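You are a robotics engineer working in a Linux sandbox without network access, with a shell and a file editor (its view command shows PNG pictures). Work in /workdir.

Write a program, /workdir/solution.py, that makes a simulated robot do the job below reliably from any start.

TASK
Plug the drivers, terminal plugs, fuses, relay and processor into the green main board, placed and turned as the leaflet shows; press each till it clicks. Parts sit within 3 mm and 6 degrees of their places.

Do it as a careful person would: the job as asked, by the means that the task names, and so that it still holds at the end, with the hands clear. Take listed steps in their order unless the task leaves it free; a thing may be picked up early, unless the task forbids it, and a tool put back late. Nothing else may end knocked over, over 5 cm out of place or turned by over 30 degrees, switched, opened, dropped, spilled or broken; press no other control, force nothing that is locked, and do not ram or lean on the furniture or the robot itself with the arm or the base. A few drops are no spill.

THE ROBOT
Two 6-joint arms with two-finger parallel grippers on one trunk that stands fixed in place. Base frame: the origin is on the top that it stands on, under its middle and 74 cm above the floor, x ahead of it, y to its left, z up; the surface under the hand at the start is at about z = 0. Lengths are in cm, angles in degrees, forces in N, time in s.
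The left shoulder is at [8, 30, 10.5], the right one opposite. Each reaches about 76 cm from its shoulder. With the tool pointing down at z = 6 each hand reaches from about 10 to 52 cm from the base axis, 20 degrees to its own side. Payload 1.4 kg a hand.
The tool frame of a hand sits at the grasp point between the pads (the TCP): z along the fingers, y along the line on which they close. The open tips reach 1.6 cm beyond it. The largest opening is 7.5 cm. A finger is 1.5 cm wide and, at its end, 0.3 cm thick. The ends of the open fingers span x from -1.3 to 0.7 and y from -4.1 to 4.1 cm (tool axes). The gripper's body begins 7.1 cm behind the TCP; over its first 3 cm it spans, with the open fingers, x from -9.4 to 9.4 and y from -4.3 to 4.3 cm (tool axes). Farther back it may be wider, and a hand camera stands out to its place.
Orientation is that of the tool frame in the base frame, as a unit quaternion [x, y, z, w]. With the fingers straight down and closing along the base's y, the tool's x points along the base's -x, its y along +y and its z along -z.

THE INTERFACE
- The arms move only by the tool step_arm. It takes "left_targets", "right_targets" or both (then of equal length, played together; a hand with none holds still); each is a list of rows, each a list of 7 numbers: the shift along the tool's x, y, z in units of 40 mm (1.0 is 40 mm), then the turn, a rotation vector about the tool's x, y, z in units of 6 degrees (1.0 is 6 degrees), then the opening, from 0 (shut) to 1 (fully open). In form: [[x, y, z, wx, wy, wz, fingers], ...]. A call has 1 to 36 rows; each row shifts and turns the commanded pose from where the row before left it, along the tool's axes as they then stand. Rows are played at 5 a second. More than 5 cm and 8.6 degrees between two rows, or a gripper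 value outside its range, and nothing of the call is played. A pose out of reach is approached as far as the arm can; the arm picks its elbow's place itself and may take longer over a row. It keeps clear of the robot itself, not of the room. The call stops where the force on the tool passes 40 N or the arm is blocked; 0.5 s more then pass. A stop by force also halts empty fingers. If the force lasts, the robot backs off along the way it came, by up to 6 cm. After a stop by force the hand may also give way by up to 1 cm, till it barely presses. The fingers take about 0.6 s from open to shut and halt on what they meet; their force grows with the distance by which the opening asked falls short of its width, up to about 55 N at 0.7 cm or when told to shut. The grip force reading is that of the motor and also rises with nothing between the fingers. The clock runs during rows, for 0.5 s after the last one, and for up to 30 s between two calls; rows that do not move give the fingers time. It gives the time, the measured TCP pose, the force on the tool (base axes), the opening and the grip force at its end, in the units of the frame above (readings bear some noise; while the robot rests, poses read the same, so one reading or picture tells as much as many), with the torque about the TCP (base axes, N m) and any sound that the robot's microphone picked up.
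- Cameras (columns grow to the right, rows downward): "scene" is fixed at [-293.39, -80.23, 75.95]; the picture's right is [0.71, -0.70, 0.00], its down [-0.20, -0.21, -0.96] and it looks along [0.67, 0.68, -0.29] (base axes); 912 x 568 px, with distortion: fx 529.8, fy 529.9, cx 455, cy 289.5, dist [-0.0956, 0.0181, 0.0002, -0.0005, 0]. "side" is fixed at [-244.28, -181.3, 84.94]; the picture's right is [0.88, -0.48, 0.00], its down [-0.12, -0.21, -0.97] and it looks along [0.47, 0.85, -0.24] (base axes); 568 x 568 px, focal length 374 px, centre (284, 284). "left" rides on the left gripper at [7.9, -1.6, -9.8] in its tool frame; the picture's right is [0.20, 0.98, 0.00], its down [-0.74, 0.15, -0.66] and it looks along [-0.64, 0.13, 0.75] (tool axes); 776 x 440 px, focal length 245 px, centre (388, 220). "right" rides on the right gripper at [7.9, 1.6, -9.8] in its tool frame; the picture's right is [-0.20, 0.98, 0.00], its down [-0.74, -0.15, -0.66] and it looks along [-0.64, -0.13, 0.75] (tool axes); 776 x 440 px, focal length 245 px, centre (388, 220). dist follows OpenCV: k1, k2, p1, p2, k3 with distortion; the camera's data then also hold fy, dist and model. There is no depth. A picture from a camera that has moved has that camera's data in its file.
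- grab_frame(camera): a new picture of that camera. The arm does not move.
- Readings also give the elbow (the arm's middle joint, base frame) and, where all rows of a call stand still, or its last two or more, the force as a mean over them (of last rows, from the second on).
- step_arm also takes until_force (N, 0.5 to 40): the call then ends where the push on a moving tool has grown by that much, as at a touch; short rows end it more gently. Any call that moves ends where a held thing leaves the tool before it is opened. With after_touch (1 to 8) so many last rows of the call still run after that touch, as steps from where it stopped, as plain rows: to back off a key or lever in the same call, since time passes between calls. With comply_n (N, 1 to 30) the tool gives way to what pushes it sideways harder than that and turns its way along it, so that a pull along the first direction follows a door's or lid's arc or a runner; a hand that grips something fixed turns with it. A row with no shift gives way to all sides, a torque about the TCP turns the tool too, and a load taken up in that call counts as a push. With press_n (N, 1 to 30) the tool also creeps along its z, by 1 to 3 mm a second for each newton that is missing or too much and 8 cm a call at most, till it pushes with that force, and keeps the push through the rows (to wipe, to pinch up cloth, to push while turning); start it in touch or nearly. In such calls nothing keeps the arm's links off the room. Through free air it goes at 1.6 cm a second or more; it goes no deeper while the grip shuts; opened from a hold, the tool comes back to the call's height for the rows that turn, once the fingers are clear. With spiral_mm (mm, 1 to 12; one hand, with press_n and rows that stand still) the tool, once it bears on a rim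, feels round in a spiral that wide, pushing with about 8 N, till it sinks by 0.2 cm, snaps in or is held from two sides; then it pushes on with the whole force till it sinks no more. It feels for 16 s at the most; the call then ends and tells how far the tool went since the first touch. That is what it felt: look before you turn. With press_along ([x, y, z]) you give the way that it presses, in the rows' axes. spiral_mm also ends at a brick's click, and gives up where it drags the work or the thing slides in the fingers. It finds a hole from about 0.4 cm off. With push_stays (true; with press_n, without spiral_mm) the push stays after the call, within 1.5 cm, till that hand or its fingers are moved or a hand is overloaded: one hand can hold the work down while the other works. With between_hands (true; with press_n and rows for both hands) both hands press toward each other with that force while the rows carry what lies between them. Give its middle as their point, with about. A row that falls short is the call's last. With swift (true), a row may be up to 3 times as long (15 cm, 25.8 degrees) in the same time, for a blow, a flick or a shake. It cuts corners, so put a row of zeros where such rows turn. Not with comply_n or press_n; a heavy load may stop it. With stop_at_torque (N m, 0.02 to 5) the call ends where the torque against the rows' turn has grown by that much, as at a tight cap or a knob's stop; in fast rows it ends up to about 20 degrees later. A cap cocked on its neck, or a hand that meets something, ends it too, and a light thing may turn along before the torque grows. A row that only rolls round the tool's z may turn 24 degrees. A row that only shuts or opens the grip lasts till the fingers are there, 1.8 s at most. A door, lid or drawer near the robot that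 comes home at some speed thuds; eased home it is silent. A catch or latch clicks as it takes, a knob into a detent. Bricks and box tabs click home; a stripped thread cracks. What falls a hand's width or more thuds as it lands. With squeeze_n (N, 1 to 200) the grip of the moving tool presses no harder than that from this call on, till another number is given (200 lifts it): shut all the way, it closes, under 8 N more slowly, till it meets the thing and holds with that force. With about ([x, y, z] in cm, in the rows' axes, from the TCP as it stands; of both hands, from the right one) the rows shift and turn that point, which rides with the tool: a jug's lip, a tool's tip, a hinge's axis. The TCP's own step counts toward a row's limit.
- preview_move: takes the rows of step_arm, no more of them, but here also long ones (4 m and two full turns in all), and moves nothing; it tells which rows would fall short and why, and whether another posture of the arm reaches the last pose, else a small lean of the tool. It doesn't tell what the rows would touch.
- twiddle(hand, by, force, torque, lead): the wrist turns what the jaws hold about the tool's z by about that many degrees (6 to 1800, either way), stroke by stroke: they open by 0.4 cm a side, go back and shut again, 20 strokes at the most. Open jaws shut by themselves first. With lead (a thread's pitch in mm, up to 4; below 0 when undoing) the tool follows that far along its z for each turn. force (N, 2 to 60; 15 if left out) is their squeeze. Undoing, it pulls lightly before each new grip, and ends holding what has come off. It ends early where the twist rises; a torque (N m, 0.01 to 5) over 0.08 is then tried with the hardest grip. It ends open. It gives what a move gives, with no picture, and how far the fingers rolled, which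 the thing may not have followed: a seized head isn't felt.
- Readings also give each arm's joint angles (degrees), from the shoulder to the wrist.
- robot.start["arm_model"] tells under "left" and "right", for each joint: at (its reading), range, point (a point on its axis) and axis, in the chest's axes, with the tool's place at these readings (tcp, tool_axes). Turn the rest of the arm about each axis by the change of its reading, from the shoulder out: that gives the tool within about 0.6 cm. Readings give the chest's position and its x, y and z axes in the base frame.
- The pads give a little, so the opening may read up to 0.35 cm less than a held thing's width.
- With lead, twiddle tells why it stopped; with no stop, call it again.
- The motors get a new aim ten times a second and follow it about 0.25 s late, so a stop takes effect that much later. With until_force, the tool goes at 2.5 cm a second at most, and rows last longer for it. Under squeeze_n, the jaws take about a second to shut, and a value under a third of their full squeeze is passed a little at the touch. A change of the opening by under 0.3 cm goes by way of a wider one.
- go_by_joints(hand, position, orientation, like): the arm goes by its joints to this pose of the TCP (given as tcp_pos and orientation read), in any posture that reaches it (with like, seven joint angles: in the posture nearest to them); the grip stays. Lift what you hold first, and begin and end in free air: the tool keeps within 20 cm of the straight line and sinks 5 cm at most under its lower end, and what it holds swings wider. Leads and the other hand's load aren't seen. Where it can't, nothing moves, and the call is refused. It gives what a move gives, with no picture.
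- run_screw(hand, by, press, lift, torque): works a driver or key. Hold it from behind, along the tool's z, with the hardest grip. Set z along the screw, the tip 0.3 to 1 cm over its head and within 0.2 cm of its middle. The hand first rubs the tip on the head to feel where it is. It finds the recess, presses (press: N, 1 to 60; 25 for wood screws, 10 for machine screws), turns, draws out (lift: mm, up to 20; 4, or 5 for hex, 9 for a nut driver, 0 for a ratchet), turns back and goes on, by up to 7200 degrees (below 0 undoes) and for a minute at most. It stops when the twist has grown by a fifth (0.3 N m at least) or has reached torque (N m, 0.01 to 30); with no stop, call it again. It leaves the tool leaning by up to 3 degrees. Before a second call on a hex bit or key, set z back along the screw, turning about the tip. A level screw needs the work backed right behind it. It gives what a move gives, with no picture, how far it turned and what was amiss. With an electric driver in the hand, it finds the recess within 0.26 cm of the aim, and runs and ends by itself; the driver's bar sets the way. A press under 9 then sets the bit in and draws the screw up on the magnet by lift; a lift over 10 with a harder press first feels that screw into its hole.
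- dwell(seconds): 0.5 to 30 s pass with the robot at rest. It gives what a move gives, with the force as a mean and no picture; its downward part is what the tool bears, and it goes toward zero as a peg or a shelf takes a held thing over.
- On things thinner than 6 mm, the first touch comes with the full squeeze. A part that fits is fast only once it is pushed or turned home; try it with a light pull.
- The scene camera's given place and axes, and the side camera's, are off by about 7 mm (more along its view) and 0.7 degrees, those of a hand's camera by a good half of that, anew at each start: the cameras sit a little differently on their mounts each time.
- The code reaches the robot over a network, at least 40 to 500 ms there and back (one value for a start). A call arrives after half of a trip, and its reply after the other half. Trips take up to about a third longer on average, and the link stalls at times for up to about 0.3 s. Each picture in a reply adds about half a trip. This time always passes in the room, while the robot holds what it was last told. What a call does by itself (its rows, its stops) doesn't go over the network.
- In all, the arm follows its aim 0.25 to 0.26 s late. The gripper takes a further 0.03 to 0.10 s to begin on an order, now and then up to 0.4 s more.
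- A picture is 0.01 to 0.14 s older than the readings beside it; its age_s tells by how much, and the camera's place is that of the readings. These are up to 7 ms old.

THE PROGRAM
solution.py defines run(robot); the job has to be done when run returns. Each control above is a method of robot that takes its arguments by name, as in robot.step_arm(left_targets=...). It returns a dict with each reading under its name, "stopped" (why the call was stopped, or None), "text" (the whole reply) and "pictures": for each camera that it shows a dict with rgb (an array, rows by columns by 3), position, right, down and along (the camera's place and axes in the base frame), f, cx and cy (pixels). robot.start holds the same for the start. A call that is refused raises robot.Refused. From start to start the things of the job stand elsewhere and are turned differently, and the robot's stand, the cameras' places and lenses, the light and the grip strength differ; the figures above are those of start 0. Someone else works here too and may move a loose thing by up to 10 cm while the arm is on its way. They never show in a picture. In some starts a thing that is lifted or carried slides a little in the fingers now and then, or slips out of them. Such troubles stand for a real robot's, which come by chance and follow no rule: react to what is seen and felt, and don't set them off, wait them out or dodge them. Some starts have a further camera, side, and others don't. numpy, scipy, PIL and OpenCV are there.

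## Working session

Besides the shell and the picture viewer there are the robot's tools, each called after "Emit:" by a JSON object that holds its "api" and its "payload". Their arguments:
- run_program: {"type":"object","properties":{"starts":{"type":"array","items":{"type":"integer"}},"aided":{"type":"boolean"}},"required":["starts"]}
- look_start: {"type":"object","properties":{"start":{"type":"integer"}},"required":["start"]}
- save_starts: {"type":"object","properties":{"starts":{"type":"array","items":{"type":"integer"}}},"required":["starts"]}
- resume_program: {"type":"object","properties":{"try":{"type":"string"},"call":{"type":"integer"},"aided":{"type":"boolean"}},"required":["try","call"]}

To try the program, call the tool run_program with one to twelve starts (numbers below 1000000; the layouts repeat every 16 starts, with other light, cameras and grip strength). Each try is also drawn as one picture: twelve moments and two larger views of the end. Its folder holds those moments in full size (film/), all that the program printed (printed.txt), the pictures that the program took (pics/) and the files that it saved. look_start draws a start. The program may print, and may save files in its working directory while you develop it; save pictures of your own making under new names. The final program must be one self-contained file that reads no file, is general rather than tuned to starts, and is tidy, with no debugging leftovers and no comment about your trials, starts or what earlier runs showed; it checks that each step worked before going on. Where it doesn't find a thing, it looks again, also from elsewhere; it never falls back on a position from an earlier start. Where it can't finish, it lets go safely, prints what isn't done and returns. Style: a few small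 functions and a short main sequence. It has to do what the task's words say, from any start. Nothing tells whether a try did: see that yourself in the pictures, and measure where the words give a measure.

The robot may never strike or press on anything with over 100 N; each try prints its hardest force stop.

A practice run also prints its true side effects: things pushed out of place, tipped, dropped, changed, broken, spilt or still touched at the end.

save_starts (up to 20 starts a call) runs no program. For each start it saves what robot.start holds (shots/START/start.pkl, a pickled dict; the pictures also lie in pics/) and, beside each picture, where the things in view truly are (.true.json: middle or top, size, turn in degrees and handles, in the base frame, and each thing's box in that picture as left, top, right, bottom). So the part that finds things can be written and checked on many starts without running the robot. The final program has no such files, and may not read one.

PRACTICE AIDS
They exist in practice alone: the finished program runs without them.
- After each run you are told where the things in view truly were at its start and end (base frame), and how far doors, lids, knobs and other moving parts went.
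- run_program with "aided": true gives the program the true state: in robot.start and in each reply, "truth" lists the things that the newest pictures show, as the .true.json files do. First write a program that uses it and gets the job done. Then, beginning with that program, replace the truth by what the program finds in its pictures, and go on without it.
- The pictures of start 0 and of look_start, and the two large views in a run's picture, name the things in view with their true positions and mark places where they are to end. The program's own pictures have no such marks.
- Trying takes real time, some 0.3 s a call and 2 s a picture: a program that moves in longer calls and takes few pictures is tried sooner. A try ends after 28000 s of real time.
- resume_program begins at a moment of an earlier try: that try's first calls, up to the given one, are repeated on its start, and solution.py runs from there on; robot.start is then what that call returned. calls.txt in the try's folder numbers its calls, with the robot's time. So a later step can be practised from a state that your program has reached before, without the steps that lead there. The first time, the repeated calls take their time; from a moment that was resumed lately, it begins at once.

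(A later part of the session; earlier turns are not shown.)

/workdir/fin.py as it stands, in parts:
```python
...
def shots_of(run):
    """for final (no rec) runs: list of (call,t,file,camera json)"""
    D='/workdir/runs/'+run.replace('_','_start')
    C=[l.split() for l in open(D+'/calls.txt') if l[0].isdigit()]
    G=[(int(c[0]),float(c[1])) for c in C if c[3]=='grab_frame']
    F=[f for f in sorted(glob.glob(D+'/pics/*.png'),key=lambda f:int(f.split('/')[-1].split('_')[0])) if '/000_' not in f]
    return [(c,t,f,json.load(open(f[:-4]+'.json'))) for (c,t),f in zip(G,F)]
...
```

```bash
cd /workdir && sed -n 1,420p solution.py
```

```text
"""Plugs the sixteen parts of the axis drive unit into its main board.

The hand cameras find every thing by comparing pictures with box models. The main board also serves to
calibrate the arm. Each part is gripped, laid down anew if it lies badly, lined up over its socket by sight,
pressed home and checked. Lengths are in cm, angles in degrees, poses are 4 x 4 matrices in the base frame.
"""
import re
from collections import Counter
from contextlib import contextmanager, suppress
from copy import copy
from dataclasses import dataclass, replace
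from functools import cache, lru_cache, partial
from itertools import product

import cv2
import numpy as np
from numpy.lib.stride_tricks import sliding_window_view
from scipy.ndimage import maximum_filter
from scipy.optimize import least_squares
from scipy.spatial import ConvexHull
from scipy.spatial.transform import Rotation


class Setback(Exception):
    """A step did not work out; the part has to be looked at afresh."""


# ---------------------------------------------------------------- poses

def shift(x=0., y=0., z=0.):
    offset = np.stack(np.broadcast_arrays(x, y, z), -1)
    pose = np.tile(np.eye(4), offset.shape[:-1] + (1, 1))
    pose[..., :3, 3] = offset
    return pose


def spin(axis, angle):
    i, j = {'x': (1, 2), 'y': (2, 0), 'z': (0, 1)}[axis]
    cos, sin = np.cos(np.radians(angle)), np.sin(np.radians(angle))
    pose = shift(0 * cos)
    pose[..., i, i], pose[..., i, j], pose[..., j, i], pose[..., j, j] = cos, -sin, sin, cos
    return pose


def from_vector(vector):
    """The pose of a shift and a rotation vector."""
    pose = shift(*vector[:3])
    pose[:3, :3] = Rotation.from_rotvec(vector[3:], degrees=True).as_matrix()
    return pose


def inverse(pose):
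    return np.linalg.inv(pose)


def carry(pose, points):
    return np.asarray(points) @ np.swapaxes(pose[..., :3, :3], -1, -2) + pose[..., None, :3, 3]


def gap(a, b):
    """Shift and rotation vector, along the outer axes, that lead from pose a to pose b."""
    return np.r_[b[:3, 3] - a[:3, 3], Rotation.from_matrix(b[:3, :3] @ a[:3, :3].T).as_rotvec(degrees=True)]


def nudge(pose, vector):
    """The opposite of gap."""
    return shift(*pose[:3, 3]) @ from_vector(vector) @ shift(*-pose[:3, 3]) @ pose


def angle_between(a, b):
    return np.degrees(np.arccos(np.clip(((a[..., :3, :3] * b[..., :3, :3]).sum((-1, -2)) - 1) / 2, -1, 1)))


def distance(a, b):
    return np.linalg.norm(a[..., :3, 3] - b[..., :3, 3], axis=-1)


def heading(vector):
    return np.degrees(np.arctan2(vector[..., 1], vector[..., 0]))


def unit(vector):
    return vector / np.linalg.norm(vector, axis=-1, keepdims=True)


def levelled(pose):
    return shift(*pose[:2, 3]) @ spin('z', heading(pose[:3, 0]))


def upended(up):
    """A turn that brings this direction onto the z axis."""
    return spin('y', -np.degrees(np.arccos(np.clip(up[..., 2], -1, 1)))) @ spin('z', -heading(up))


def around(point, radius):
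    """The point, and others near it on its level."""
    return point + np.stack(combinations(*[np.linspace(-radius, radius, 3)] * 2, [0]), -1)


def combinations(*ranges):
    return [grid.ravel() for grid in np.meshgrid(*ranges, indexing='ij')]


def in_batches(function, rows, size=1200):
    """The arrays that the function gives for many rows, worked out some rows at a time to spare memory."""
    return [np.concatenate(parts) for parts in zip(*map(function, np.array_split(rows, len(rows) // size + 1)))]


DOWN = spin('y', 180)
CHANCE = np.random.default_rng(0)


# ---------------------------------------------------------------- the things, as sets of boxes

# The ranges of hue, saturation and brightness in which each paint shows, with the table's grey as white.
PAINTS = dict(red=(-12, 10, .42, 1, .2, 2), orange=(16, 32, .45, 1, .45, 3), yellow=(41, 64, .4, 1, .5, 3),
              green=(100, 138, .35, 1, .15, 2), blue=(212, 236, .42, 1, .2, 2), purple=(248, 280, .2, .7, .15, 1),
              black=(-180, 540, 0, .4, 0, .42), slate=(-180, 540, 0, .4, 0, .55), plate=(-180, 540, 0, .2, .1, .8),
              metal=(-180, 540, 0, .2, .4, 2), white=(-180, 540, 0, .2, .45, 2), gold=(25, 55, .35, .9, .1, 1.2),
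              wood=(25, 55, .3, .8, .15, .9), pcb=(120, 160, .25, .8, .15, .75), teal=(180, 212, .18, .55, .35, 1.3),
              table=(-180, 540, 0, .1, .5, 1.3), paper=(-180, 540, 0, .2, 1.15, 3))
PAINT = {name: number for number, name in enumerate(PAINTS)}


def box(paint, x, y, width, depth, bottom, top):
    return [[x - width / 2, y - depth / 2, bottom, x + width / 2, y + depth / 2, top, PAINT[paint]]]


def rim(paint, x, y, width, depth, bottom, top, wall=.23):
    return sum((box(paint, x + side * (width - wall) / 2, y, wall, depth, bottom, top)
                + box(paint, x, y + side * (depth - wall) / 2, width, wall, bottom, top) for side in (-1, 1)), [])


def corners(boxes):
    return np.where(list(product((0, 1), repeat=3)), boxes[:, None, 3:6], boxes[:, None, :3])


# A part's origin is the tapered end of its tongue. Its first box is the body, by which it is gripped.
def plug():
    boxes = box('green', 0, 0, 2.17, 1.34, .8, 2.58) + box('green', 0, 0, 1.74, .5, .14, .8)
    for x in np.linspace(-.762, .762, 4):
        boxes += box('black', x, .16, .29, .49, 2.58, 2.59) + box('metal', x, -.67, .24, .24, 1.69, 1.93)
    return boxes


def driver(paint):
    boxes = box(paint, 0, 0, 2.17, 2.52, .95, 1.2) + box('gold', 0, 0, .6, 2.6, .14, .8)
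    boxes += box(paint, 0, 0, 2.35, 3.6, .8, .95)
    for x in np.linspace(-1.008, 1.008, 7):
        boxes += box(paint, x, 0, .15, 2.52, 1.2, 2.45)
    for x, y in product((-.7, 0, .7), (-1.51, 1.51)):
        boxes += box('black', x, y, .3, .18, .95, 1)
    return boxes


def fuse(paint):
    return box(paint, 0, 0, 2.85, .76, .8, 2.88) + box('metal', 0, 0, 2.38, .1, .14, .8)


def relay():
    return (box('black', 0, 0, 2.72, 2.72, .8, 3.22) + box('black', 0, 0, 1.78, 1, .14, .8)
            + box('white', 0, .27, 1.62, .37, 3.22, 3.23) + box('white', 0, -.28, 2.14, .37, 3.22, 3.23))


def processor():
    boxes = box('metal', 0, 0, 4.56, 2.8, 1, 2.04) + box('gold', 0, 0, 3.8, .6, .14, .8)
    boxes += box('purple', 0, 0, 5.2, 3.4, .8, 1) + box('white', 0, .63, 3.45, .38, 2.04, 2.05)
    for row in range(4):
        boxes += box('red', 0, -.28 - .21 * row, .7 - .2 * row, .21, 2.04, 2.05)
    return boxes


# What goes where on the main board, in the order of the leaflet. Every part is turned like the board.
SOCKETS = [*(('plug', x, 5.8) for x in np.linspace(-11, 11, 6)),
           *(('red driver', x, .4) for x in (-11, -6.6, 2.2)), *(('blue driver', x, .4) for x in (-2.2, 6.6, 11)),
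           ('yellow fuse', -10.8, -4.8), ('orange fuse', -5.4, -4.8), ('relay', .8, -4.8), ('processor', 8.8, -4.8)]
SEAT, TONGUE = 1.9, .8


def main_board():
    boxes = box('plate', 0, 0, 30, 18, 0, .6) + box('pcb', 0, 0, 28, 15, 1.64, 1.8)
    sizes = dict(plug=(2.38, 1.18), driver=(1.12, 3.12), fuse=(2.9, .7), relay=(2.3, 1.5), processor=(4.32, 1.1))
    patches = dict(driver=(2.94, 4.24), fuse=(3.84, 1.85))
    for kind, x, y in SOCKETS:
        paint, _, family = kind.rpartition(' ')
        boxes += rim('green' if kind == 'plug' else 'black', x, y, *sizes[family], 1.8, 2.68)
        if paint:
            boxes += box(paint, x, y, *patches[family], 1.8, 1.81)
    return boxes


def tray(holders):
    boxes = box('wood', 0, 0, 15, 25, 0, .99) + box('teal', 0, 0, 15, 25, .99, 1)
    for (y, x), size in zip(product((8.3, 2.8, -2.7, -8.3), (-3.8, 3.8)), holders):
        boxes += rim('slate', x, y, *size, 1, 1.9)
    return boxes


def leaflet():
    return sum((box('slate', 0, y, 42, .5, 0, min(2 * y + 19.5, 27)) for y in np.arange(-9.5, 12, .5)),
               box('slate', 0, 24, 200, 24, 0, 60))


def trunk():
    boxes = box('slate', 0, 0, 7, 7, 0, 16) + box('slate', 5, 30, 11, 22, 0, 1) + box('slate', 5, -30, 11, 22, 0, 1)
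    for angle in np.radians(np.arange(10, 90, 10)):
        boxes += box('slate', 0, 0, 10.4 * np.cos(angle), 10.4 * np.sin(angle), 0, 5.5)
    return boxes


MODELS = {name: np.array(boxes) for name, boxes in {
    'plug': plug(), 'red driver': driver('red'), 'blue driver': driver('blue'), 'yellow fuse': fuse('yellow'),
    'orange fuse': fuse('orange'), 'relay': relay(), 'processor': processor(), 'main board': main_board(),
    'tray A': tray([(1.2, 3.2)] * 6 + [(3, .8)] * 2), 'tray B': tray([(2.5, 1.3)] * 6 + [(4.4, 1.2), (2.4, 1.6)]),
    'leaflet': leaflet(), 'trunk': trunk(), 'idle arm': box('slate', 14, 0, 44, 16, 0, 45),
    'shoulder': box('slate', 0, 0, 9, 9, -10.5, 4), 'upper arm': box('slate', 0, 0, 8, 10, -4, 31),
}.items()}


@dataclass(eq=False)
class Thing:
    """Share and cover tell how well its pattern and its colours matched the pictures."""
    kind: str
    pose: np.ndarray
    share: float = 0.
    cover: float = 0.
    slips: np.ndarray = 0.
    boxes: np.ndarray = None

    def __post_init__(self):
        self.boxes = MODELS[self.kind] if self.boxes is None else self.boxes

    @property
    def size(self):
        return self.boxes[:, 3:6].max(0) - self.boxes[:, :3].min(0, initial=0)

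    @property
    def middle(self):
        return carry(self.pose, [(0, 0, self.size[2] / 2)])[0]

    @property
    def corners(self):
        return carry(self.pose, corners(self.boxes))


def body_middle(kind):
    return np.array([0, 0, (TONGUE + MODELS[kind][:, 5].max()) / 2])


def merit(thing):
    """How believable a match is; parts seldom lie on their heads."""
    return thing.share + thing.cover - .25 * (thing.pose[2, 2] < -.5)


# ---------------------------------------------------------------- the arm

JOINT_LOW = np.array([-140, -80, 30, -86, 5, -116])
JOINT_HIGH = np.array([140, 112, 165, 86, 175, 116])
JOINT_GIVE = np.degrees(.01 / np.array([80, 80, 80, 10, 10, 10]))  # per N cm
UPPER_ARM, FOREARM, WRIST = 26.4, np.array([24.5, 6.]), 7.4
FLANGE = DOWN @ shift(4.4, 0, 16.62)
FULL_OPENING = 7.5
# Cross sections of a finger from its tip back: z, least x, greatest x, thickness.
FINGER = np.array([(1.6, -.55, .55, .25), (.5, -1.4, .6, .55), (-.7, -2.3, .65, .9), (-2, -3.4, .7, 1.4),
                   (-3.3, -4.6, .8, 1.9), (-5.1, -6.8, .85, 2.45), (-6.9, -9.5, .9, 2.45)])
# Boxes in the left tool's frame that the robot keeps off itself: middle and half size.
HAND_BULK = np.array([(-4.2, 0, -6.2, 4.2, 5.5, .5), (8.7, -1.7, -11.2, .2, .6, .4),
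                      (-5.1, 0, -15.3, 1.5, 1.8, 6.3), (-.5, 0, -2.1, .5, 3.8, 2.7)])
HOUSING_EDGE, SHOULDER_RADIUS = list(product([1], (-4.5, 0, 4.5), (-6.3, -9.2))), 4.9
# Balls that stand for the robot's body beside the left arm: middle and radius.
UPPER_ARM_BALLS = np.array([(0, 0, 0, 5.7), *((-.3, 0, z, 4.9) for z in (6, 9, 12))])
FOOT_BALLS = np.array([(7.1, y, 4.5, 4) for y in np.linspace(22.3, 37.7, 7)])
POST_BALLS = np.array([(0, 0, 3.8, 6.2), (-22, -12, 20, 24), *((0, 0, z, 3.3) for z in range(10, 45, 4))])
# What the readings miss: joint offsets, joint sag per cm of lever, the camera's mount, the arm's foot.
USUAL_ERRORS = np.r_[[0] * 6, 0, .01, .003, .04, .05, 0, [0] * 6, 0, 0, -.1, 0, -1, 0]
ERROR_SPREAD = np.r_[.1, .7, .7, 2.5, 2.5, 2.5, 0, .007, .01, .02, .02, .02, [.4] * 3, [.35] * 3, 0, 0, .2, .4, .5, 0]


def finger_points(width):
    """Corners of both fingers in the tool frame, by finger and cross section."""
    return np.array([[[(x, side * (width / 2 + y), z) for x in (x0, x1) for y in (0, thick)]
                      for z, x0, x1, thick in FINGER] for side in (-1, 1)])


class Arm:
    """One arm: its kinematics as read and as calibrated, and its moves."""

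    def __init__(self, robot, name):
        self.robot, self.name, self.reply = robot, name, robot.start
        self.side = 1 if name == 'left' else -1
        self.foot = np.array([6., 30. * self.side, 10.5])
        self.aim, self.balks, self.opening = self.reading(), 1, FULL_OPENING
        self.given_mount = inverse(self.aim) @ camera_pose(robot.start['pictures'][name])
        self.errors, self.droop, self.held = USUAL_ERRORS, 0, None
        self.clicks, self.popped, self.given_up, self.mishaps = 0, False, [], []

    def reading(self):
        pose = shift(*self.reply[self.name + '_tcp_pos'])
        pose[:3, :3] = Rotation.from_quat(self.reply[self.name + '_orientation']).as_matrix()
        return pose

    def width(self):
        return self.reply[self.name + '_grip_width']

    def joints(self):
        return self.solve(self.reading())

    def mount(self):
        return self.given_mount @ from_vector(self.errors[12:18])

    def links(self, q):
        """The frames of the six links as read; the last is the tool."""
        a, b, c, d, e, f = np.moveaxis(q, -1, 0)
        frames = [shift(*self.foot) @ spin('z', -self.side * a)]
        for step in (shift(2) @ spin('y', b), shift(z=UPPER_ARM) @ spin('y', c - 90),
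                     shift(FOREARM[0], 0, FOREARM[1]) @ spin('y', d - 90),
                     shift(z=-WRIST) @ spin('x', self.side * (e - 90)), spin('z', self.side * f) @ FLANGE):
            frames.append(frames[-1] @ step)
        return frames

    def solve(self, pose, least_elbow=0):
        """The joint angles at which the tool reads this pose, or comes nearest to it if it is too far."""
        wrist = shift(*-self.foot) @ pose @ inverse(FLANGE)
        turn = heading(wrist[..., :3, 3])
        m = spin('z', -turn) @ wrist
        pitch, lean = np.arctan2(m[..., 0, 2], m[..., 2, 2]), np.arcsin(np.clip(-m[..., 1, 2], -1, 1))
        x, z = m[..., 0, 3] - 2 + WRIST * np.sin(pitch), m[..., 2, 3] + WRIST * np.cos(pitch)
        fore = np.hypot(*FOREARM)
        bend = np.arccos(np.clip((x * x + z * z - UPPER_ARM ** 2 - fore ** 2) / (2 * UPPER_ARM * fore), -1, 1))
        bend = np.maximum(bend, np.radians(least_elbow - heading(FOREARM)))
        shoulder = np.degrees(np.arctan2(x, z) - np.arctan2(fore * np.sin(bend), UPPER_ARM + fore * np.cos(bend)))
        elbow = np.degrees(bend) + heading(FOREARM)
        return np.stack([-self.side * turn, shoulder, elbow, np.degrees(pitch) - shoulder - elbow + 180,
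                         90 + self.side * np.degrees(lean), self.side * heading(m[..., 1, 1::-1])], -1)

    def deflection(self, q):
        """By how much the joints truly stand off their readings."""
        frames = self.links(q)
        hand = carry(frames[5], [(-4.4, 0, -9)])[..., 0, :]
        levers = [np.cross(hand - frame[..., :3, 3], frame[..., :3, axis])[..., 2]
                  for frame, axis in zip(frames, (2, 1, 1, 1, 0, 2))]
        return self.errors[:6] + self.errors[6:12] * np.stack(levers, -1) * [0, 1, 1, 1, self.side, self.side]

    def tool(self, q=None):
        """Where the tool truly is at these joint readings, or now."""
        q = self.joints() if q is None else q
        return self.stance() @ self.links(q + self.deflection(q))[5]

    def load(self):
        """The held part, in the base frame."""
        return Thing(self.held.kind, self.tool() @ self.held.pose)

    def stance(self):
        return shift(*self.foot) @ from_vector(self.errors[18:]) @ shift(*-self.foot)

    def posture(self, pose):
        """The joint readings at which the tool truly has this pose."""
        q = self.solve(inverse(self.stance()) @ pose)
        return self.solve(self.links(q - self.deflection(q))[5], JOINT_LOW[2])

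    def leeway(self, pose):
        """Degrees left to the nearest joint stop at this pose; below 0 it is out of reach."""
        q = self.posture(pose)
        return np.minimum(q - JOINT_LOW, JOINT_HIGH - q).min(-1) - 10 * np.maximum(distance(self.tool(q), pose) - .2, 0)

    def hand(self, width):
        """Points on the fingertips, and points on the rest of the hand, in the tool frame."""
        fingers = finger_points(0)
        fingers = np.concatenate([fingers, (fingers[:, 1:] + fingers[:, :-1]) / 2], 1)
        fingers = np.concatenate([fingers, (fingers[:, :, :2] + fingers[:, :, 2:]) / 2], 2).reshape(-1, 3)
        camera = carry(self.mount(), list(product((-1.4, 0, 1.4), (-1, 0, 1), (-2.2, 0))))
        housing = [*product(np.linspace(-9.6, 1, 6), (-4.5, 4.5), (-6.3, -9.2)), *product([1], (-2.2, 0, 2.2), [-6.3]),
                   *product([-9.5], np.linspace(-4.5, 4.5, 5), [-5.2]), *product((-7, -1.8), (-2.6, 2.6), (-13, -17, -21))]
        shut = np.array([*fingers, *camera, *housing])
        sides = np.repeat([(0, -1, 0), (0, 1, 0), (0, 0, 0)], [len(fingers) // 2] * 2 + [len(shut) - len(fingers)], 0)
        points, tips = shut + np.multiply.outer(width / 2, sides), shut[:, 2] > -1.5
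        return points[..., tips, :], points[..., ~tips, :]

    def outline(self, tool, width):
        """The same in the base frame, with the wrist."""
        tips, rest = self.hand(width)
        wrist = carry(self.links(self.solve(tool))[3], list(product((-3, 4, 10), (-3, 3), (-10, 0))))
        return carry(tool, tips), np.concatenate([carry(tool, rest), wrist], -2)

    def elbow_room(self, q):
        """By how much the hand may come nearer to the arm's own root, and to the post."""
        def room(frame, balls):
            middles = carry(inverse(frames[5]) @ frame, balls[:, :3] * mirror) * mirror
            outside = np.maximum(np.abs(middles[..., None, :] - HAND_BULK[:, :3]) - HAND_BULK[:, 3:], 0)
            return (np.sqrt((outside ** 2 @ np.ones(3)).min(-1)) - balls[:, 3]).min(-1)

        frames, true, mirror = self.links(q), self.links(q + self.deflection(q)), np.array([1, self.side, 1])
        shoulder = np.linalg.norm(carry(inverse(true[1]) @ true[5], HOUSING_EDGE), axis=-1).min(-1) - SHOULDER_RADIUS
        return np.array([np.min([shoulder, room(frames[1], UPPER_ARM_BALLS), room(np.eye(4), FOOT_BALLS)], 0), room(np.eye(4), POST_BALLS)])

    def play(self, poses):
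        """Commands these poses (as read), each in one row if a row can go that far."""
        steps = []
        for start, end in zip([self.aim, *poses], poses):
            count = int(max(distance(start, end) / 4.7, angle_between(start, end) / 8.3)) + 1
            steps += [nudge(start, gap(start, end) * (i + 1) / count) for i in range(count)]
        for first in range(0, len(steps), 36):
            aims = [self.aim, *steps[first:first + 36]]
            rows = [np.r_[gap(np.eye(4), inverse(start) @ end) / [4, 4, 4, 6, 6, 6], self.opening / FULL_OPENING].tolist()
                    for start, end in zip(aims, aims[1:])]
            self.reply, self.aim = self.robot.step_arm(**{self.name + '_targets': rows}), aims[-1]
            self.clicks += 'snap' in self.reply['text'] or 'click' in self.reply['text']
            self.popped |= 'pop' in self.reply['text']
            short = re.search(r'out of reach.*?row (\d+)', self.reply['text'])
            if self.reply['stopped'] or short:
                self.aim = self.reading() if self.reply['stopped'] else aims[int(short[1]) - 1]
                self.balks += 1
                self.fail(self.reply['stopped'] or 'the arm fell short')

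    def fail(self, reason):
        """Gives a step up, and shuns the present pose in the next plans."""
        self.mishaps.append(self.tool())
        raise Setback(reason)

    def lag(self):
```

```bash
cd /workdir && export OMP_NUM_THREADS=1; ls runs/044_start76 | head; cat runs/044_start76/printed.txt | tail -20; sed -n 360,410p runs/044_start76/calls.txt; python3 - <<'E'
from fin import *
S=shots_of('044_76')
print([c for c,_,_,_ in S if 355<c<415])
E
```

```text
calls.txt
film
film.png
pics
printed.txt
solution.py
16 of 16 parts are plugged in.
360 1081.9 s step_arm
361 1083.4 s step_arm
362 1085.0 s step_arm
363 1086.7 s step_arm
364 1088.1 s step_arm
365 1089.7 s step_arm
366 1093.6 s step_arm
367 1094.1 s grab_frame
368 1102.1 s step_arm
369 1102.5 s grab_frame
370 1107.0 s step_arm
371 1107.5 s grab_frame
372 1121.6 s step_arm
373 1122.1 s grab_frame
374 1124.7 s step_arm
375 1129.6 s step_arm
376 1130.8 s go_by_joints
377 1132.8 s step_arm
378 1133.3 s grab_frame
379 1138.0 s step_arm
380 1138.5 s grab_frame
381 1149.9 s step_arm
382 1150.4 s grab_frame
383 1154.2 s step_arm
384 1154.8 s grab_frame
385 1159.2 s step_arm
386 1159.7 s grab_frame
387 1165.7 s step_arm
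388 1166.2 s grab_frame
389 1176.2 s step_arm
390 1176.7 s grab_frame
391 1183.0 s step_arm
392 1183.6 s grab_frame
393 1197.1 s step_arm
394 1199.0 s step_arm
395 1201.4 s step_arm
396 1205.6 s step_arm
397 1211.1 s step_arm
398 1212.3 s go_by_joints
399 1216.3 s step_arm
400 1216.9 s grab_frame
401 1222.7 s step_arm
402 1223.2 s grab_frame
403 1234.2 s step_arm
404 1234.7 s grab_frame
405 1239.2 s step_arm
406 1239.7 s grab_frame
407 1244.1 s step_arm
408 1244.7 s grab_frame
409 1247.7 s step_arm
410 1248.3 s grab_frame
[357, 367, 369, 371, 373, 378, 380, 382, 384, 386, 388, 390, 392, 400, 402, 404, 406, 408, 410, 412, 414]
```

```bash
cd /workdir && sed -n 420,900p solution.py
```

```text
    def lag(self):
        return self.solve(self.aim) - self.joints()

    def anchor(self):
        """In free air, makes the commanded pose known again if the robot has not played all rows as given."""
        if self.balks or np.abs(self.lag()).max() > .9:
            with suppress(self.robot.Refused):
                self.reply = self.robot.go_by_joints(
                    hand=self.name, position=self.aim[:3, 3].tolist(), like=list(self.reply[self.name + '_joint angles']),
                    orientation=Rotation.from_matrix(self.aim[:3, :3]).as_quat().tolist())

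    def spaced(self, postures, stride):
        """Poses (as read) along straight joint moves through the postures, a row apart."""
        line = np.vstack([np.linspace(a, b, 30) for a, b in zip(postures, postures[1:])])
        poses = self.links(line)[5]
        rows = np.maximum(distance(poses[1:], poses[:-1]) / stride, angle_between(poses[1:], poses[:-1]) / 8)
        rows = np.r_[0, np.cumsum(np.maximum(rows, np.abs(np.diff(line, axis=0)).max(1) / 14))]
        marks = np.linspace(0, rows[-1], int(rows[-1]) + 2)[1:]
        return list(self.links(np.stack([np.interp(marks, rows, joint) for joint in line.T], 1))[5])

    def follow(self, *legs, stride=4.):
        """Moves through runs of postures, without cutting the corners between the runs."""
        starts = [self.solve(self.aim)] + [leg[-1] for leg in legs]
        self.play([pose for start, leg in zip(starts, legs) for pose in self.spaced([start, *leg], stride)])

    def slide(self, pose, stride=1.5):
        """A short straight move to a true pose."""
        start = self.tool(self.solve(self.aim))
        self.follow([self.posture(nudge(start, gap(start, pose) * share)) for share in (.3, .7, 1)], stride=stride)

    def settle(self, pose, within):
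        """Brings the tool to a true pose nearby, unless it is held up, and tells how far off it stays.
        A fading quiver frees the joints from their friction."""
        target = pose
        for _ in range(3):
            quiver = np.outer([0, .5, -.45, .4, -.35, .25, 0], [1, 1, -1, 1, 1, 1])
            self.play(self.links(np.clip(self.posture(target) + quiver, JOINT_LOW, JOINT_HIGH))[5])
            self.droop = self.lag()
            if distance(self.tool(), pose) < within or np.abs(self.droop[:3]).max() > 1.5:
                break
            target = nudge(target, .8 * np.clip(gap(self.tool(), pose), -.8, .8))
        return distance(self.tool(), pose)

    def braced(self, poses, spot, forces):
        """The postures to command so that the tool, at these true poses, bears straight down on a spot with these
        forces: they run ahead by as much as each joint gives, so that the hand does not tilt."""
        q = self.posture(poses)
        heights = carry(self.tool(q[:, None] + np.eye(7, 6) / 10) @ inverse(poses)[:, None], [spot])[..., 0, 2]
        return q - np.c_[forces] * np.degrees(heights[:, :6] - heights[:, 6:]) * 10 * JOINT_GIVE

    def bear(self, poses, spot, forces):
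        self.play(self.links(np.clip(self.braced(poses, spot, forces) + self.droop, JOINT_LOW, JOINT_HIGH))[5])

    def grip(self, opening):
        self.opening = min(opening, FULL_OPENING)
        self.play([self.aim])


# ---------------------------------------------------------------- pictures

FOCAL, CENTRE, FRAME = 244.6, np.array([387.5, 219.5]), (0, 0, 776, 440)


def camera_pose(picture):
    pose = shift(*picture['position'])
    pose[:3, :3] = Rotation.from_matrix(np.transpose([picture[axis] for axis in ('right', 'down', 'along')])).as_matrix()
    return pose


def project(points):
    return points[..., :2] / np.maximum(points[..., 2:], .3) * FOCAL + CENTRE


def sample(image, pixels):
    """The image's values at these places, and zero outside it."""
    u, v = np.moveaxis(np.rint(pixels).astype(int), -1, 0)
    inside = (u >= 0) & (v >= 0) & (u < image.shape[1]) & (v < image.shape[0])
    return (image[v * inside, u * inside].T * inside.T).T


def blur(image, sigma):
    return cv2.GaussianBlur(image, (0, 0), sigma)


def grow(image, radius):
    return cv2.dilate(image, cv2.getStructuringElement(cv2.MORPH_ELLIPSE, (2 * radius + 1, 2 * radius + 1)))


def open_view(mount, width, margin):
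    """One where the hand's camera looks past the hand, else zero."""
    hidden = np.zeros(FRAME[:1:-1], np.uint8)
    pieces = [finger[i:i + 2].reshape(-1, 3) for finger in finger_points(width) for i in range(len(FINGER) - 1)]
    for piece in (*pieces, list(product((-9.6, 1.1), (-4.7, 4.7), (-7, -12)))):
        cv2.fillConvexPoly(hidden, cv2.convexHull(np.int32(project(carry(inverse(mount), piece)).round())), 1)
    return 1 - grow(hidden, margin)


@lru_cache(1)
def palette(white):
    """For each paint and each colour code, how well the colour suits the paint, from zero to one."""
    colours = np.float32(np.stack(combinations(*[np.arange(1.5, 256, 4)] * 3), -1) / white)
    hue, saturation, brightness = cv2.cvtColor(colours[None], cv2.COLOR_RGB2HSV)[0].T

    def within(values, low, high, soft):
        return np.clip(1 + np.minimum(values - low, high - values) / soft, 0, 1)

    return np.array([within((hue + 35) % 360 - 35, h0, h1, 9) * within(saturation, s0, s1, .13)
                     * within(brightness, v0, v1, .05 + .25 * brightness) for h0, h1, s0, s1, v0, v1 in PAINTS.values()])


class Shot:
    """A picture of a hand's camera."""

    def __init__(self, arm, picture, white=None):
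        self.arm, self.rgb, self.width = arm, picture['rgb'], arm.width()
        self.joints = arm.solve(camera_pose(picture) @ inverse(arm.given_mount))
        self.place()
        self.white = white or table_grey([self])

    def place(self):
        """Works out the camera's pose by the arm's present calibration."""
        self.camera = self.arm.tool(self.joints) @ self.arm.mount()
        self.open = open_view(self.arm.mount(), self.width, 14 if self.arm.errors is USUAL_ERRORS else 4)
        limbs = [Thing(*limb) for limb in zip(('shoulder', 'upper arm'), self.arm.links(self.joints))]
        self.open[render(limbs, self.camera)[1] >= 0] = 0

    def facing(self, point):
        """The picture as if the camera had been turned toward the point."""
        turn, lens = upended(unit(carry(inverse(self.camera), [point])[0])), np.c_[np.eye(3, 2) * FOCAL, [*CENTRE, 1]]
        shot = copy(self)
        shot.camera = self.camera @ inverse(turn)
        shot.rgb, shot.open = (cv2.warpPerspective(image, lens @ turn[:3, :3] @ inverse(lens), FRAME[2:]) for image in (self.rgb, self.open))
        return shot

    def pixels(self, points):
        return project(carry(inverse(self.camera), points))

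    def codes(self, window=FRAME):
        return np.int32(crop(self.rgb, window) >> 2) @ np.int32([4096, 64, 1])

    def likeness(self, paint):
        return palette(self.white)[PAINT[paint]][self.codes()]

    def window(self, thing, margin):
        pixels = self.pixels(thing.corners).reshape(-1, 2)
        size = np.array(FRAME[2:])
        return (*np.int32(np.clip(pixels.min(0) - margin, 0, size - 8)), *np.int32(np.clip(pixels.max(0) + margin, 8, size)))


def table_grey(shots):
    """The commonest pale colour straight below the camera."""
    spread = np.stack(combinations(np.arange(-20, 20), np.arange(-20, 20), [0]), -1)
    colours = np.float32(np.vstack([sample(shot.rgb * shot.open[..., None], shot.pixels(spread + shot.camera[:3, 3] * [1, 1, 0]))
                                    for shot in shots]))
    pale = colours[(np.ptp(colours, axis=1) < .3 * colours.mean(1)) & (colours.mean(1) > 60)]
    return tuple(np.median(pale, 0)) if len(pale) > 20 else (150., 150., 150.)


def sharpness(camera, view, points):
    """How well a camera shows each of these points on the table; zero where it does not."""
    local = carry(inverse(camera), points)
    return sample(view, project(local)) * (40 * camera[..., 2, 3, None] / (local ** 2).sum(-1)) ** 2


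def sharpest(shots, points, count):
    """The shots that show these points best."""
    ranked = sorted(((np.sqrt(sharpness(shot.camera, shot.open, points)).mean(), shot) for shot in shots), key=lambda pair: -pair[0])
    return [shot for value, shot in ranked[:count] if value > .3 * ranked[0][0]]


def crop(image, window):
    return image[window[1]:window[3], window[0]:window[2]]


# ---------------------------------------------------------------- comparing pictures with the boxes

def render(things, camera, window=FRAME, fine=1):
    """For each pixel, or each of fine x fine parts of it: the depth, and the face (3 x paint + axis, or -1)."""
    u, v = (np.float32((np.arange(window[i] * fine, window[i + 2] * fine) + .5) / fine - .5 - CENTRE[i]) / FOCAL
            for i in (0, 1))
    depth, face = np.full((len(v), len(u)), np.inf, np.float32), np.full((len(v), len(u)), -1, np.int16)
    for thing in things:
        pose = inverse(camera) @ thing.pose
        axes, eye = np.float32(pose[:3, :3, None, None]), inverse(pose)[:3, 3]
        slope = 1 / (axes[0] * u + (axes[1] * v[:, None] + axes[2]) + 1e-12)
        pixels = np.maximum((project(carry(pose, corners(thing.boxes))) - window[:2] + .5) * fine, 0).astype(int)
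        for block, (u0, v0), (u1, v1) in zip(thing.boxes, pixels.min(1), pixels.max(1) + 1):
            area = np.s_[..., v0:v1, u0:u1]
            low, high = (np.float32(side - eye)[:, None, None] * slope[area] for side in (block[:3], block[3:6]))
            entry = np.minimum(low, high)
            near = entry.max(0)
            hit = (near <= np.maximum(low, high).min(0)) & (near < depth[area]) & (near > 0)
            np.copyto(depth[area], near, where=hit)
            np.copyto(face[area], np.where(entry[2] == near, np.int16(2), entry[1] == near) + np.int16(3 * block[6]), where=hit)
    return depth, face


def smooth(image, weight, sigma):
    return blur(image * weight[..., None], sigma) / (blur(weight, sigma)[..., None] + 1e-6)


def imitate(seen, usable, face, fine):
    """Paints the faces in the colours that they have in the picture, before what surrounds them there."""
    def shrink(image):
        return cv2.resize(image, usable.shape[::-1], interpolation=cv2.INTER_AREA)

    cover = shrink(np.float32(face >= 0))
    ground = (1 - cover)[..., None] * smooth(seen, (1 - grow(np.ceil(cover), 2)) * usable, 2.5)
    faces = face[fine // 2::fine, fine // 2::fine]
    inside = (faces >= 0) & (usable > 0)
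    colours = np.zeros((3 * len(PAINTS) + 1, 3), np.float32)
    counts = np.bincount(faces[inside], minlength=len(colours))[:, None]
    for _ in range(3):
        rest = (seen - blur(shrink(colours[face]) + ground, .75))[inside]
        colours += np.stack([np.bincount(faces[inside], channel, len(colours)) for channel in rest.T], 1) / (counts + 1)
    return blur(shrink(colours[face]) + ground, .75)


def accounted(shot, faces, window=FRAME, slack=4):
    """For each pixel, how well these faces and the table account for its colour."""
    paints, codes = np.where(faces < 0, PAINT['table'], faces // 3), shot.codes(window)
    return np.max([palette(shot.white)[paint][codes] * grow(np.uint8(paints == paint), slack) for paint in np.unique(paints)], 0, initial=slack / 16)


def compare(shot, thing, others, sigma, fine):
    """The normal equations for the nudge that makes the thing's edges meet those in the picture, the share of
    the pattern there that the thing explains, and the area of colour that it alone accounts for."""
    window = shot.window(thing, 8)
    seen = crop(shot.rgb, window) / np.float32(shot.white)
    depth, face = render([thing], shot.camera, window, fine)
    depth, paints = -grow(-depth[fine // 2::fine, fine // 2::fine], 3), face[fine // 2::fine, fine // 2::fine] // 3
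    behind, backdrop = render(others, shot.camera, window)
    hidden = -grow(-behind, 2) < depth - .7
    usable = np.float32(crop(shot.open, window) * ~(hidden & (depth < 1e3)))
    weight = usable * (depth < 1e3) * (depth > 6)
    drawn, seen = (smooth(image, weight, sigma) - smooth(image, weight, 3 * sigma + 2)
                   for image in (imitate(seen, usable, face, fine), seen))
    contrast = grow((drawn ** 2).sum(2), 2)
    edges = (weight > 0) & (contrast > .001)
    if edges.sum() < 30:
        return np.zeros((6, 7)), 0., 0.
    ray = np.c_[(np.argwhere(edges)[:, ::-1] + window[:2] - CENTRE) / FOCAL, np.ones(edges.sum())]
    across, down = (cv2.Sobel(drawn, -1, *order, scale=FOCAL / 8)[edges] for order in ((1, 0), (0, 1)))
    slope = np.stack([across, down, -across * ray[:, :1] - down * ray[:, 1:2]], 2) / depth[edges][:, None, None]
    slope = -slope @ shot.camera[:3, :3].T
    lever = carry(shot.camera, ray * depth[edges][:, None]) - thing.pose[:3, 3]
    rest = (seen - drawn)[edges]
    rows = np.concatenate([slope, np.radians(np.cross(lever[:, None], slope)), rest[..., None]], 2)
    misfit = (rest ** 2).sum(1)
    rows = (rows / np.sqrt(1 + misfit / (3 * np.median(misfit) + contrast[edges] / 4))[:, None, None]).reshape(-1, 7)
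    gain = (accounted(shot, 3 * paints, window, 1) - accounted(shot, backdrop, window)) * usable
    area = gain[paints >= 0] @ depth[paints >= 0] ** 3 / FOCAL ** 2 / distance(shot.camera, thing.pose)
    return rows[:, :6].T @ rows, 1 - misfit.sum() / (seen[edges] ** 2).sum(), area


def fit(shots, thing, blurs, others=(), fine=2, stiffness=(.01, .01, .01, 1e-4, 1e-4, 1e-4)):
    """Moves a thing till it matches the pictures, each of which may show it slightly shifted."""
    start, slips = thing.pose, np.zeros((len(shots), 6)) + thing.slips
    tie = np.eye(6) * (15 if len(shots) > 1 else 1e7)
    for sigma in blurs:
        equations, shares, areas = map(np.array, zip(*(
            compare(shot, replace(thing, pose=nudge(thing.pose, slip)), others, sigma, fine) for shot, slip in zip(shots, slips))))
        equations[..., 6:] += equations[..., :6] @ slips[..., None]
        give = np.linalg.solve(equations[..., :6] + tie, equations)
        total = (tie @ give).sum(0)
        step = np.linalg.solve(total[:, :6] + np.diag(stiffness), total[:, 6] + stiffness * gap(thing.pose, start))
        slips = give @ np.r_[-step, 1]
        thing = Thing(thing.kind, nudge(thing.pose, step), shares.mean(), areas.mean() / thing.size.prod() ** (2 / 3), slips, thing.boxes)
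    return thing


# ---------------------------------------------------------------- finding the large things

CHART = np.stack(np.meshgrid(np.arange(-20, 100, .5), np.arange(-100, 100, .5), [0.], indexing='ij'), -1)[:, :, 0]


def locate(shots, marks, step=4, shun=None):
    """The level pose at which the marks (paint, point, weight) best lie on their paints, and how well they do."""
    charts = {}
    for paint in {paint for paint, _, _ in marks}:
        images = [(shot.likeness(paint) - .4) * shot.open for shot in shots]
        for z in {point[2] for name, point, _ in marks if name == paint}:
            pixels = [shot.pixels(CHART + [0, 0, z]) for shot in shots]
            charts[paint, z] = blur(sum(map(sample, images, pixels)) / np.float32(
                .5 + sum(sample(shot.open, at) for shot, at in zip(shots, pixels))), 1)
    best = (-np.inf, None)
    for yaw in range(0, 360, step):
        score = sum(weight * np.roll(charts[paint, point[2]], np.int32(np.rint(-2 * carry(spin('z', yaw), [point])[0, :2])), (0, 1))
                    for paint, point, weight in marks) / sum(abs(weight) for _, _, weight in marks)
        if shun is not None:
            score[np.linalg.norm(CHART - shun[:3, 3], axis=-1) < 15] = -1
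        if score.max() > best[0]:
            best = score.max(), shift(*CHART.reshape(-1, 3)[score.argmax()]) @ spin('z', yaw)
    return best[::-1]


BOARD_MARKS = [*((kind.split()[0], (x + dx, y + dy, 1.8), 2) for kind, x, y in SOCKETS if 'driver' in kind
                 for dx, dy in product((-1, 1), (-1.3, 1.3))),
               *((kind.split()[0], (x, y + dy, 1.8), 2) for kind, x, y in SOCKETS if 'fuse' in kind for dy in (-.6, .6)),
               *(('pcb', (x, y, 1.8), 1) for x in np.linspace(-13.2, 13.2, 7) for y in (-6.7, .4, 4.3, 6.7)),
               *(('pcb', (x, y, 1.8), -1) for x, y in [*product((-11, -4, 4, 11), (-8.5, 8.5)), *product((-15, 15), (-5, 0, 5))])]
BOARD_POINTS = np.array([point for _, point, _ in BOARD_MARKS])
TRAY_MARKS = [*(('teal', (x, y, 1), 1) for x in (-6.7, 0, 6.7) for y in (-11.7, -5.5, 0, 5.5, 11.7)),
              *(('teal', (x, y, 1), -1) for x, y in [*product((-8.3, 8.3), (-11, -4, 4, 11)), *product((-6, 0, 6), (-13.3, 13.3))])]
# Dark pictures, pale pictures and bare paper on the leaflet, by the way up its leaning sheet.
LEAFLET_PRINT = {25.3: 'o  ....   .....  ....  o', 21.3: 'o  ##### . ooo . oooo  o', 17.5: 'o  ..... ...     ....  o',
                 13.0: 'o  ooooo . ooooooooooo o', 9.0: 'o    ..........        o', 5.0: 'o ooooo . #####  ##### o'}
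LEAFLET_MARKS = [(paint, (2 * column - 23, .454 * up - 9.5, .891 * up), weight)
                 for up, row in LEAFLET_PRINT.items() for column, sign in enumerate(row)
                 for paint, weight in {'#': [('slate', 4)], 'o': [('paper', -1), ('slate', -.5)],
                                       '.': [('paper', 1), ('slate', -1)], ' ': []}[sign]]


# ---------------------------------------------------------------- finding the parts

def hints(shots, things, kind):
    """A chart of where the colour of this kind shows in a small patch that nothing known accounts for."""
    paint = dict(plug='green', relay='black', processor='purple').get(kind, kind.split()[0])
    points, sums = CHART + [0, 0, 1.4], np.zeros(CHART.shape)
    for shot in shots:
        usual = accounted(shot, render(things, shot.camera)[1])
        layers = np.dstack([np.maximum(shot.likeness(paint) - usual, 0), 1 - usual, np.ones_like(usual)])
        sums += sample(blur(layers, 2), shot.pixels(points)) * np.sqrt(sharpness(shot.camera, shot.open, points))[..., None]
    own, strange = np.moveaxis(sums[..., :2] / (sums[..., 2:] + .3), 2, 0)
    return (blur(own, 2.5) - blur(own, 7)) * (1 - blur(strange, 8)) * (4 if kind == 'processor' else 1)


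@cache
def rests(kind, rock=6.5):
    """The directions of a part that point up when it rests on a level surface and may be rocked by that angle."""
    hull = ConvexHull(corners(MODELS[kind][np.ptp(corners(MODELS[kind]), axis=1).prod(1) > .1]).reshape(-1, 3))
    ups = unit(np.unique(-hull.equations[:, :3].round(3) + 0, axis=0))
    rocked = spin('z', np.arange(0, 360, 45)[:, None, None]) @ upended(ups)
    heights = -carry(spin('x', np.array([[0], [2 * rock]])) @ rocked, hull.points - body_middle(kind))[..., 2].min(-1)
    return ups[(heights[:, 1] > heights[:, 0]).all(0)]


def sketches(kind, poses, rays):
    """The face (or -1) that each ray meets, for a part in each of many poses before the camera."""
    back = np.float32(inverse(poses))
    eye, slope = back[:, :3, 3].T[..., None], 1 / (np.moveaxis(back[:, :3, :3], 1, 0) @ np.float32(rays.T) + 1e-9)
    depth, faces = np.full(slope.shape[1:], np.inf, np.float32), np.full(slope.shape[1:], -1, np.int8)
    for block in np.float32(MODELS[kind]):
        low, high = (block[:3, None, None] - eye) * slope, (block[3:6, None, None] - eye) * slope
        entry = np.minimum(low, high)
        near = entry.max(0)
        hit = (near <= np.maximum(low, high).min(0)) & (near < depth)
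        np.copyto(depth, near, where=hit)
        np.copyto(faces, np.where(entry[2] == near, np.int8(2), entry[1] == near) + np.int8(3 * block[6]), where=hit)
    return faces


def resemblance(shot, usual, kind, point, turns, places):
    """How well a part's colours and edges suit a picture that faces the point, for each turn and place."""
    cell = np.linalg.norm(Thing(kind, None).size) / 26 / np.linalg.norm(point - shot.camera[:3, 3])
    rays = np.stack(np.meshgrid(*[np.arange(-29, 30) * cell] * 2, [1], indexing='ij'), -1)[:, :, 0]
    faces = sketches(kind, inverse(shot.camera) @ shift(*point) @ turns, rays[15:-15, 15:-15].reshape(-1, 3)).reshape(-1, 29, 29)
    colours, codes, usual, visible = (sample(image, project(rays)) for image in (blur(shot.rgb, .8), shot.codes(), usual, shot.open))
    colours = np.log(colours + 25.)
    layers = [(faces // 3 == paint, palette(shot.white)[paint][codes] - usual) for paint in np.unique(np.int8(MODELS[kind][:, 6]))]
    for step in ((0, 1), (1, 0), (1, 1), (1, -1)):
        contrast = np.minimum(np.abs(colours - np.roll(colours, step, (0, 1))).max(2) / .25, 1)
        layers.append((faces != np.roll(faces, step, (1, 2)), .4 * (contrast - .4)))
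    exact = sum(np.float32(sketch.reshape(-1, 841)) @ sliding_window_view(np.float32(image * visible), (29, 29)).reshape(-1, 841).T
                for sketch, image in layers).reshape(-1, 31, 31)
    u, v = np.int32(np.clip((shot.pixels(places) - CENTRE) / FOCAL / cell + 15.5, 0, 30)).T
    return (exact + 2 * maximum_filter(exact, (1, 3, 3)) + 2 * maximum_filter(exact, (1, 5, 5)))[:, u, v]


def guesses(shots, things, kind, point, count):
    """The few poses near a point, among all turns, in which a part best resembles the pictures."""
    def best_places(some):
        score = sum(resemblance(shot, usual, kind, point, some, places) for shot, usual in zip(shots, usuals))
        return score.max(1), score.argmax(1)

    usuals = [accounted(shot, render(things, shot.camera)[1]) for shot in shots]
    steps = np.arange(60)
    ups = np.vstack([rests(kind), (spin('z', 137.5 * steps) @ spin('y', np.degrees(np.arccos(1 - (steps + .5) / 30))))[:, :3, 2]])
    turns = (spin('z', np.arange(0, 360, 15)[:, None]) @ upended(ups) @ shift(*-Thing(kind, np.eye(4)).middle)).reshape(-1, 4, 4)
    places = point + np.stack(combinations(*[np.arange(-1.8, 1.9, .2)] * 2, np.arange(-1.2, 1.5, .2)), -1)
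    best, where = in_batches(best_places, turns, 400)
    for _ in range(count):
        turn = best.argmax()
        yield Thing(kind, shift(*places[where[turn]]) @ turns[turn])
        best[np.min([angle_between(turns, turns[turn] @ spin('z', half)) for half in (0, 180)], 0) < 25] = -np.inf


def likenesses(kind):
    """The turns of a part about its upright that little but its marks tell apart."""
    return spin('z', np.arange(0, 360, dict(plug=180, processor=180, relay=90).get(kind, 360)))


def tongue_edges(shots, part):
    """How crisply the outline of a part's tongue shows."""
    steps, length = 0, 20
    for shot, slip in zip(shots, part.slips):
        window, shown = shot.window(part, 10), replace(part, pose=nudge(part.pose, slip))
        body, whole = (np.float32(render([replace(shown, boxes=part.boxes[:n])], shot.camera, window)[1] >= 0) for n in (1, 2))
        image = np.log(crop(shot.rgb, window) + np.float32(20))
        outward = np.gradient(blur(whole, 1)) * ((1 - grow(body, 4)) * crop(shot.open, window))
        steps += np.abs((np.gradient(blur(image, .8) - blur(image, 2.5), axis=(0, 1)) * outward[..., None]).sum(0)).max(2).sum()
        length += np.linalg.norm(outward, axis=0).sum()
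    return steps / length


def recognise(shots, things, kind, point):
    """The part of this kind that best matches the pictures near a point."""
    shots = [shot.facing(point) for shot in shots]
    parts = sorted((fit(shots, guess, (4, 3, 2, 2, 1.5, 1), things) for guess in guesses(shots, things, kind, point, 7)), key=merit)
    for count, blurs in ((3, (2, 1.5, 1, 1, .7)), (1, (.7, .7))):
        parts = sorted((fit(shots, replace(part, pose=part.pose @ turn), blurs, things)
                        for part in parts[-count:] for turn in likenesses(kind)), key=merit)
    if 'fuse' not in kind:
        return parts[-1]
    flipped = replace(parts[-1], pose=parts[-1].pose @ shift(*2 * body_middle(kind)) @ spin('x', 180))
    return max(parts[-1], fit(shots, flipped, (1, .7, .7), things), key=lambda part: (
        merit(part) + 20 * tongue_edges(shots, part) - (part.pose[2, 2] < -.5) - 2 * (part.pose[2, 3] < -.4)))


# ---------------------------------------------------------------- getting about

class Relief:
    """The height of whatever stands on the table."""
    CELL, CORNER, SHAPE = .2, np.array([-30, -110]), (1100, 650)

    def __init__(self, things):
        heights = np.zeros(self.SHAPE, np.float32)
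        blocks = [block for thing in things for block in thing.corners]
        for block in sorted(blocks, key=lambda block: block[:, 2].max()):
            outline = np.int32(np.rint((block[:, :2] - self.CORNER) / self.CELL))
            cv2.fillConvexPoly(heights, cv2.convexHull(outline), block[:, 2].max())
        self.fine, self.medium, self.coarse = (grow(heights, radius) for radius in (1, 4, 11))

    def room(self, points, heights):
        return points[..., 2] - sample(heights, (points[..., :2] - self.CORNER) / self.CELL)

    def headroom(self, arm, q):
        """How far the hand is above the height at which it may travel, over parts not yet seen too."""
        load = [carry(arm.tool(q), arm.held.corners[:3].reshape(-1, 3))] if arm.held else []
        points = np.concatenate([*arm.outline(arm.tool(q), max(arm.opening, arm.width())), *load], -2)
        return np.minimum(self.room(points, self.coarse) - 1.5, points[..., 2] - 5.5).min(-1)


def raised(arm, q, height, outward=0.):
    """The postures that put the tool above these, leaning outward no more than its reach demands."""
    turn = spin('z', -arm.side * q[:, 0])
    pose = turn @ shift(outward, 0, height) @ inverse(turn) @ arm.tool(q)
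    pivot = shift(*pose[:, :3, 3].T) @ turn
    options = pivot @ spin('y', -np.arange(0, 90, 2.)[:, None]) @ inverse(pivot) @ pose
    best = np.minimum(arm.leeway(options), 0).argmax(0)
    return np.clip(arm.posture(options[best, np.arange(len(q))]), JOINT_LOW, JOINT_HIGH)


def travel(arm, relief, goal):
    """Goes up, across and down to a posture, round the robot's body; after a balk, by a slightly different way.
    The hand sags while it is drawn in, since the shoulder trails, so it then goes higher."""
    line = np.linspace(arm.solve(arm.aim), goal, 21)
    sag = 1 + np.clip((line[0, 1] - goal[1]) / 6, 0, 5)
    detour = np.outer(CHANCE.normal([0, 1, 1], [0, 1, 1]) * min(arm.balks, 3), np.linspace(1, 0, len(line)))
    for _ in range(5):
        route = raised(arm, line - np.outer(detour[2], [2, 0, 0, 0, 0, 0]), maximum_filter(detour[0], 3), detour[1])
        detour -= np.minimum([relief.headroom(arm, route) - sag, *arm.elbow_room(route) - 2], 0)
    if arm.balks:
        arm.follow(route[:1])
        arm.anchor()
    arm.follow(route[:1], route[1:], route[-1:], [goal])
    arm.balks = 0
    arm.anchor()


@cache
def lookouts(arm):
    """Many postures, with the first joint at zero, in which the camera looks down at the table."""
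    q = CHANCE.uniform(JOINT_LOW + 4, JOINT_HIGH - 4, (250000, 6)) * [0, 1, 1, 1, 1, 1]
    q = q[(np.abs(q[:, 1:4].sum(1) - 165) < 55) & (np.abs(q[:, 4] - 90) < 50)]
    x, _, z = in_batches(lambda some: arm.links(some)[5][:, :3, 3].T, q)
    return q[(z > 7) & (z < 28) & (x > 22)]


def effort(arm, q):
    """About how many seconds the way to these postures takes."""
```

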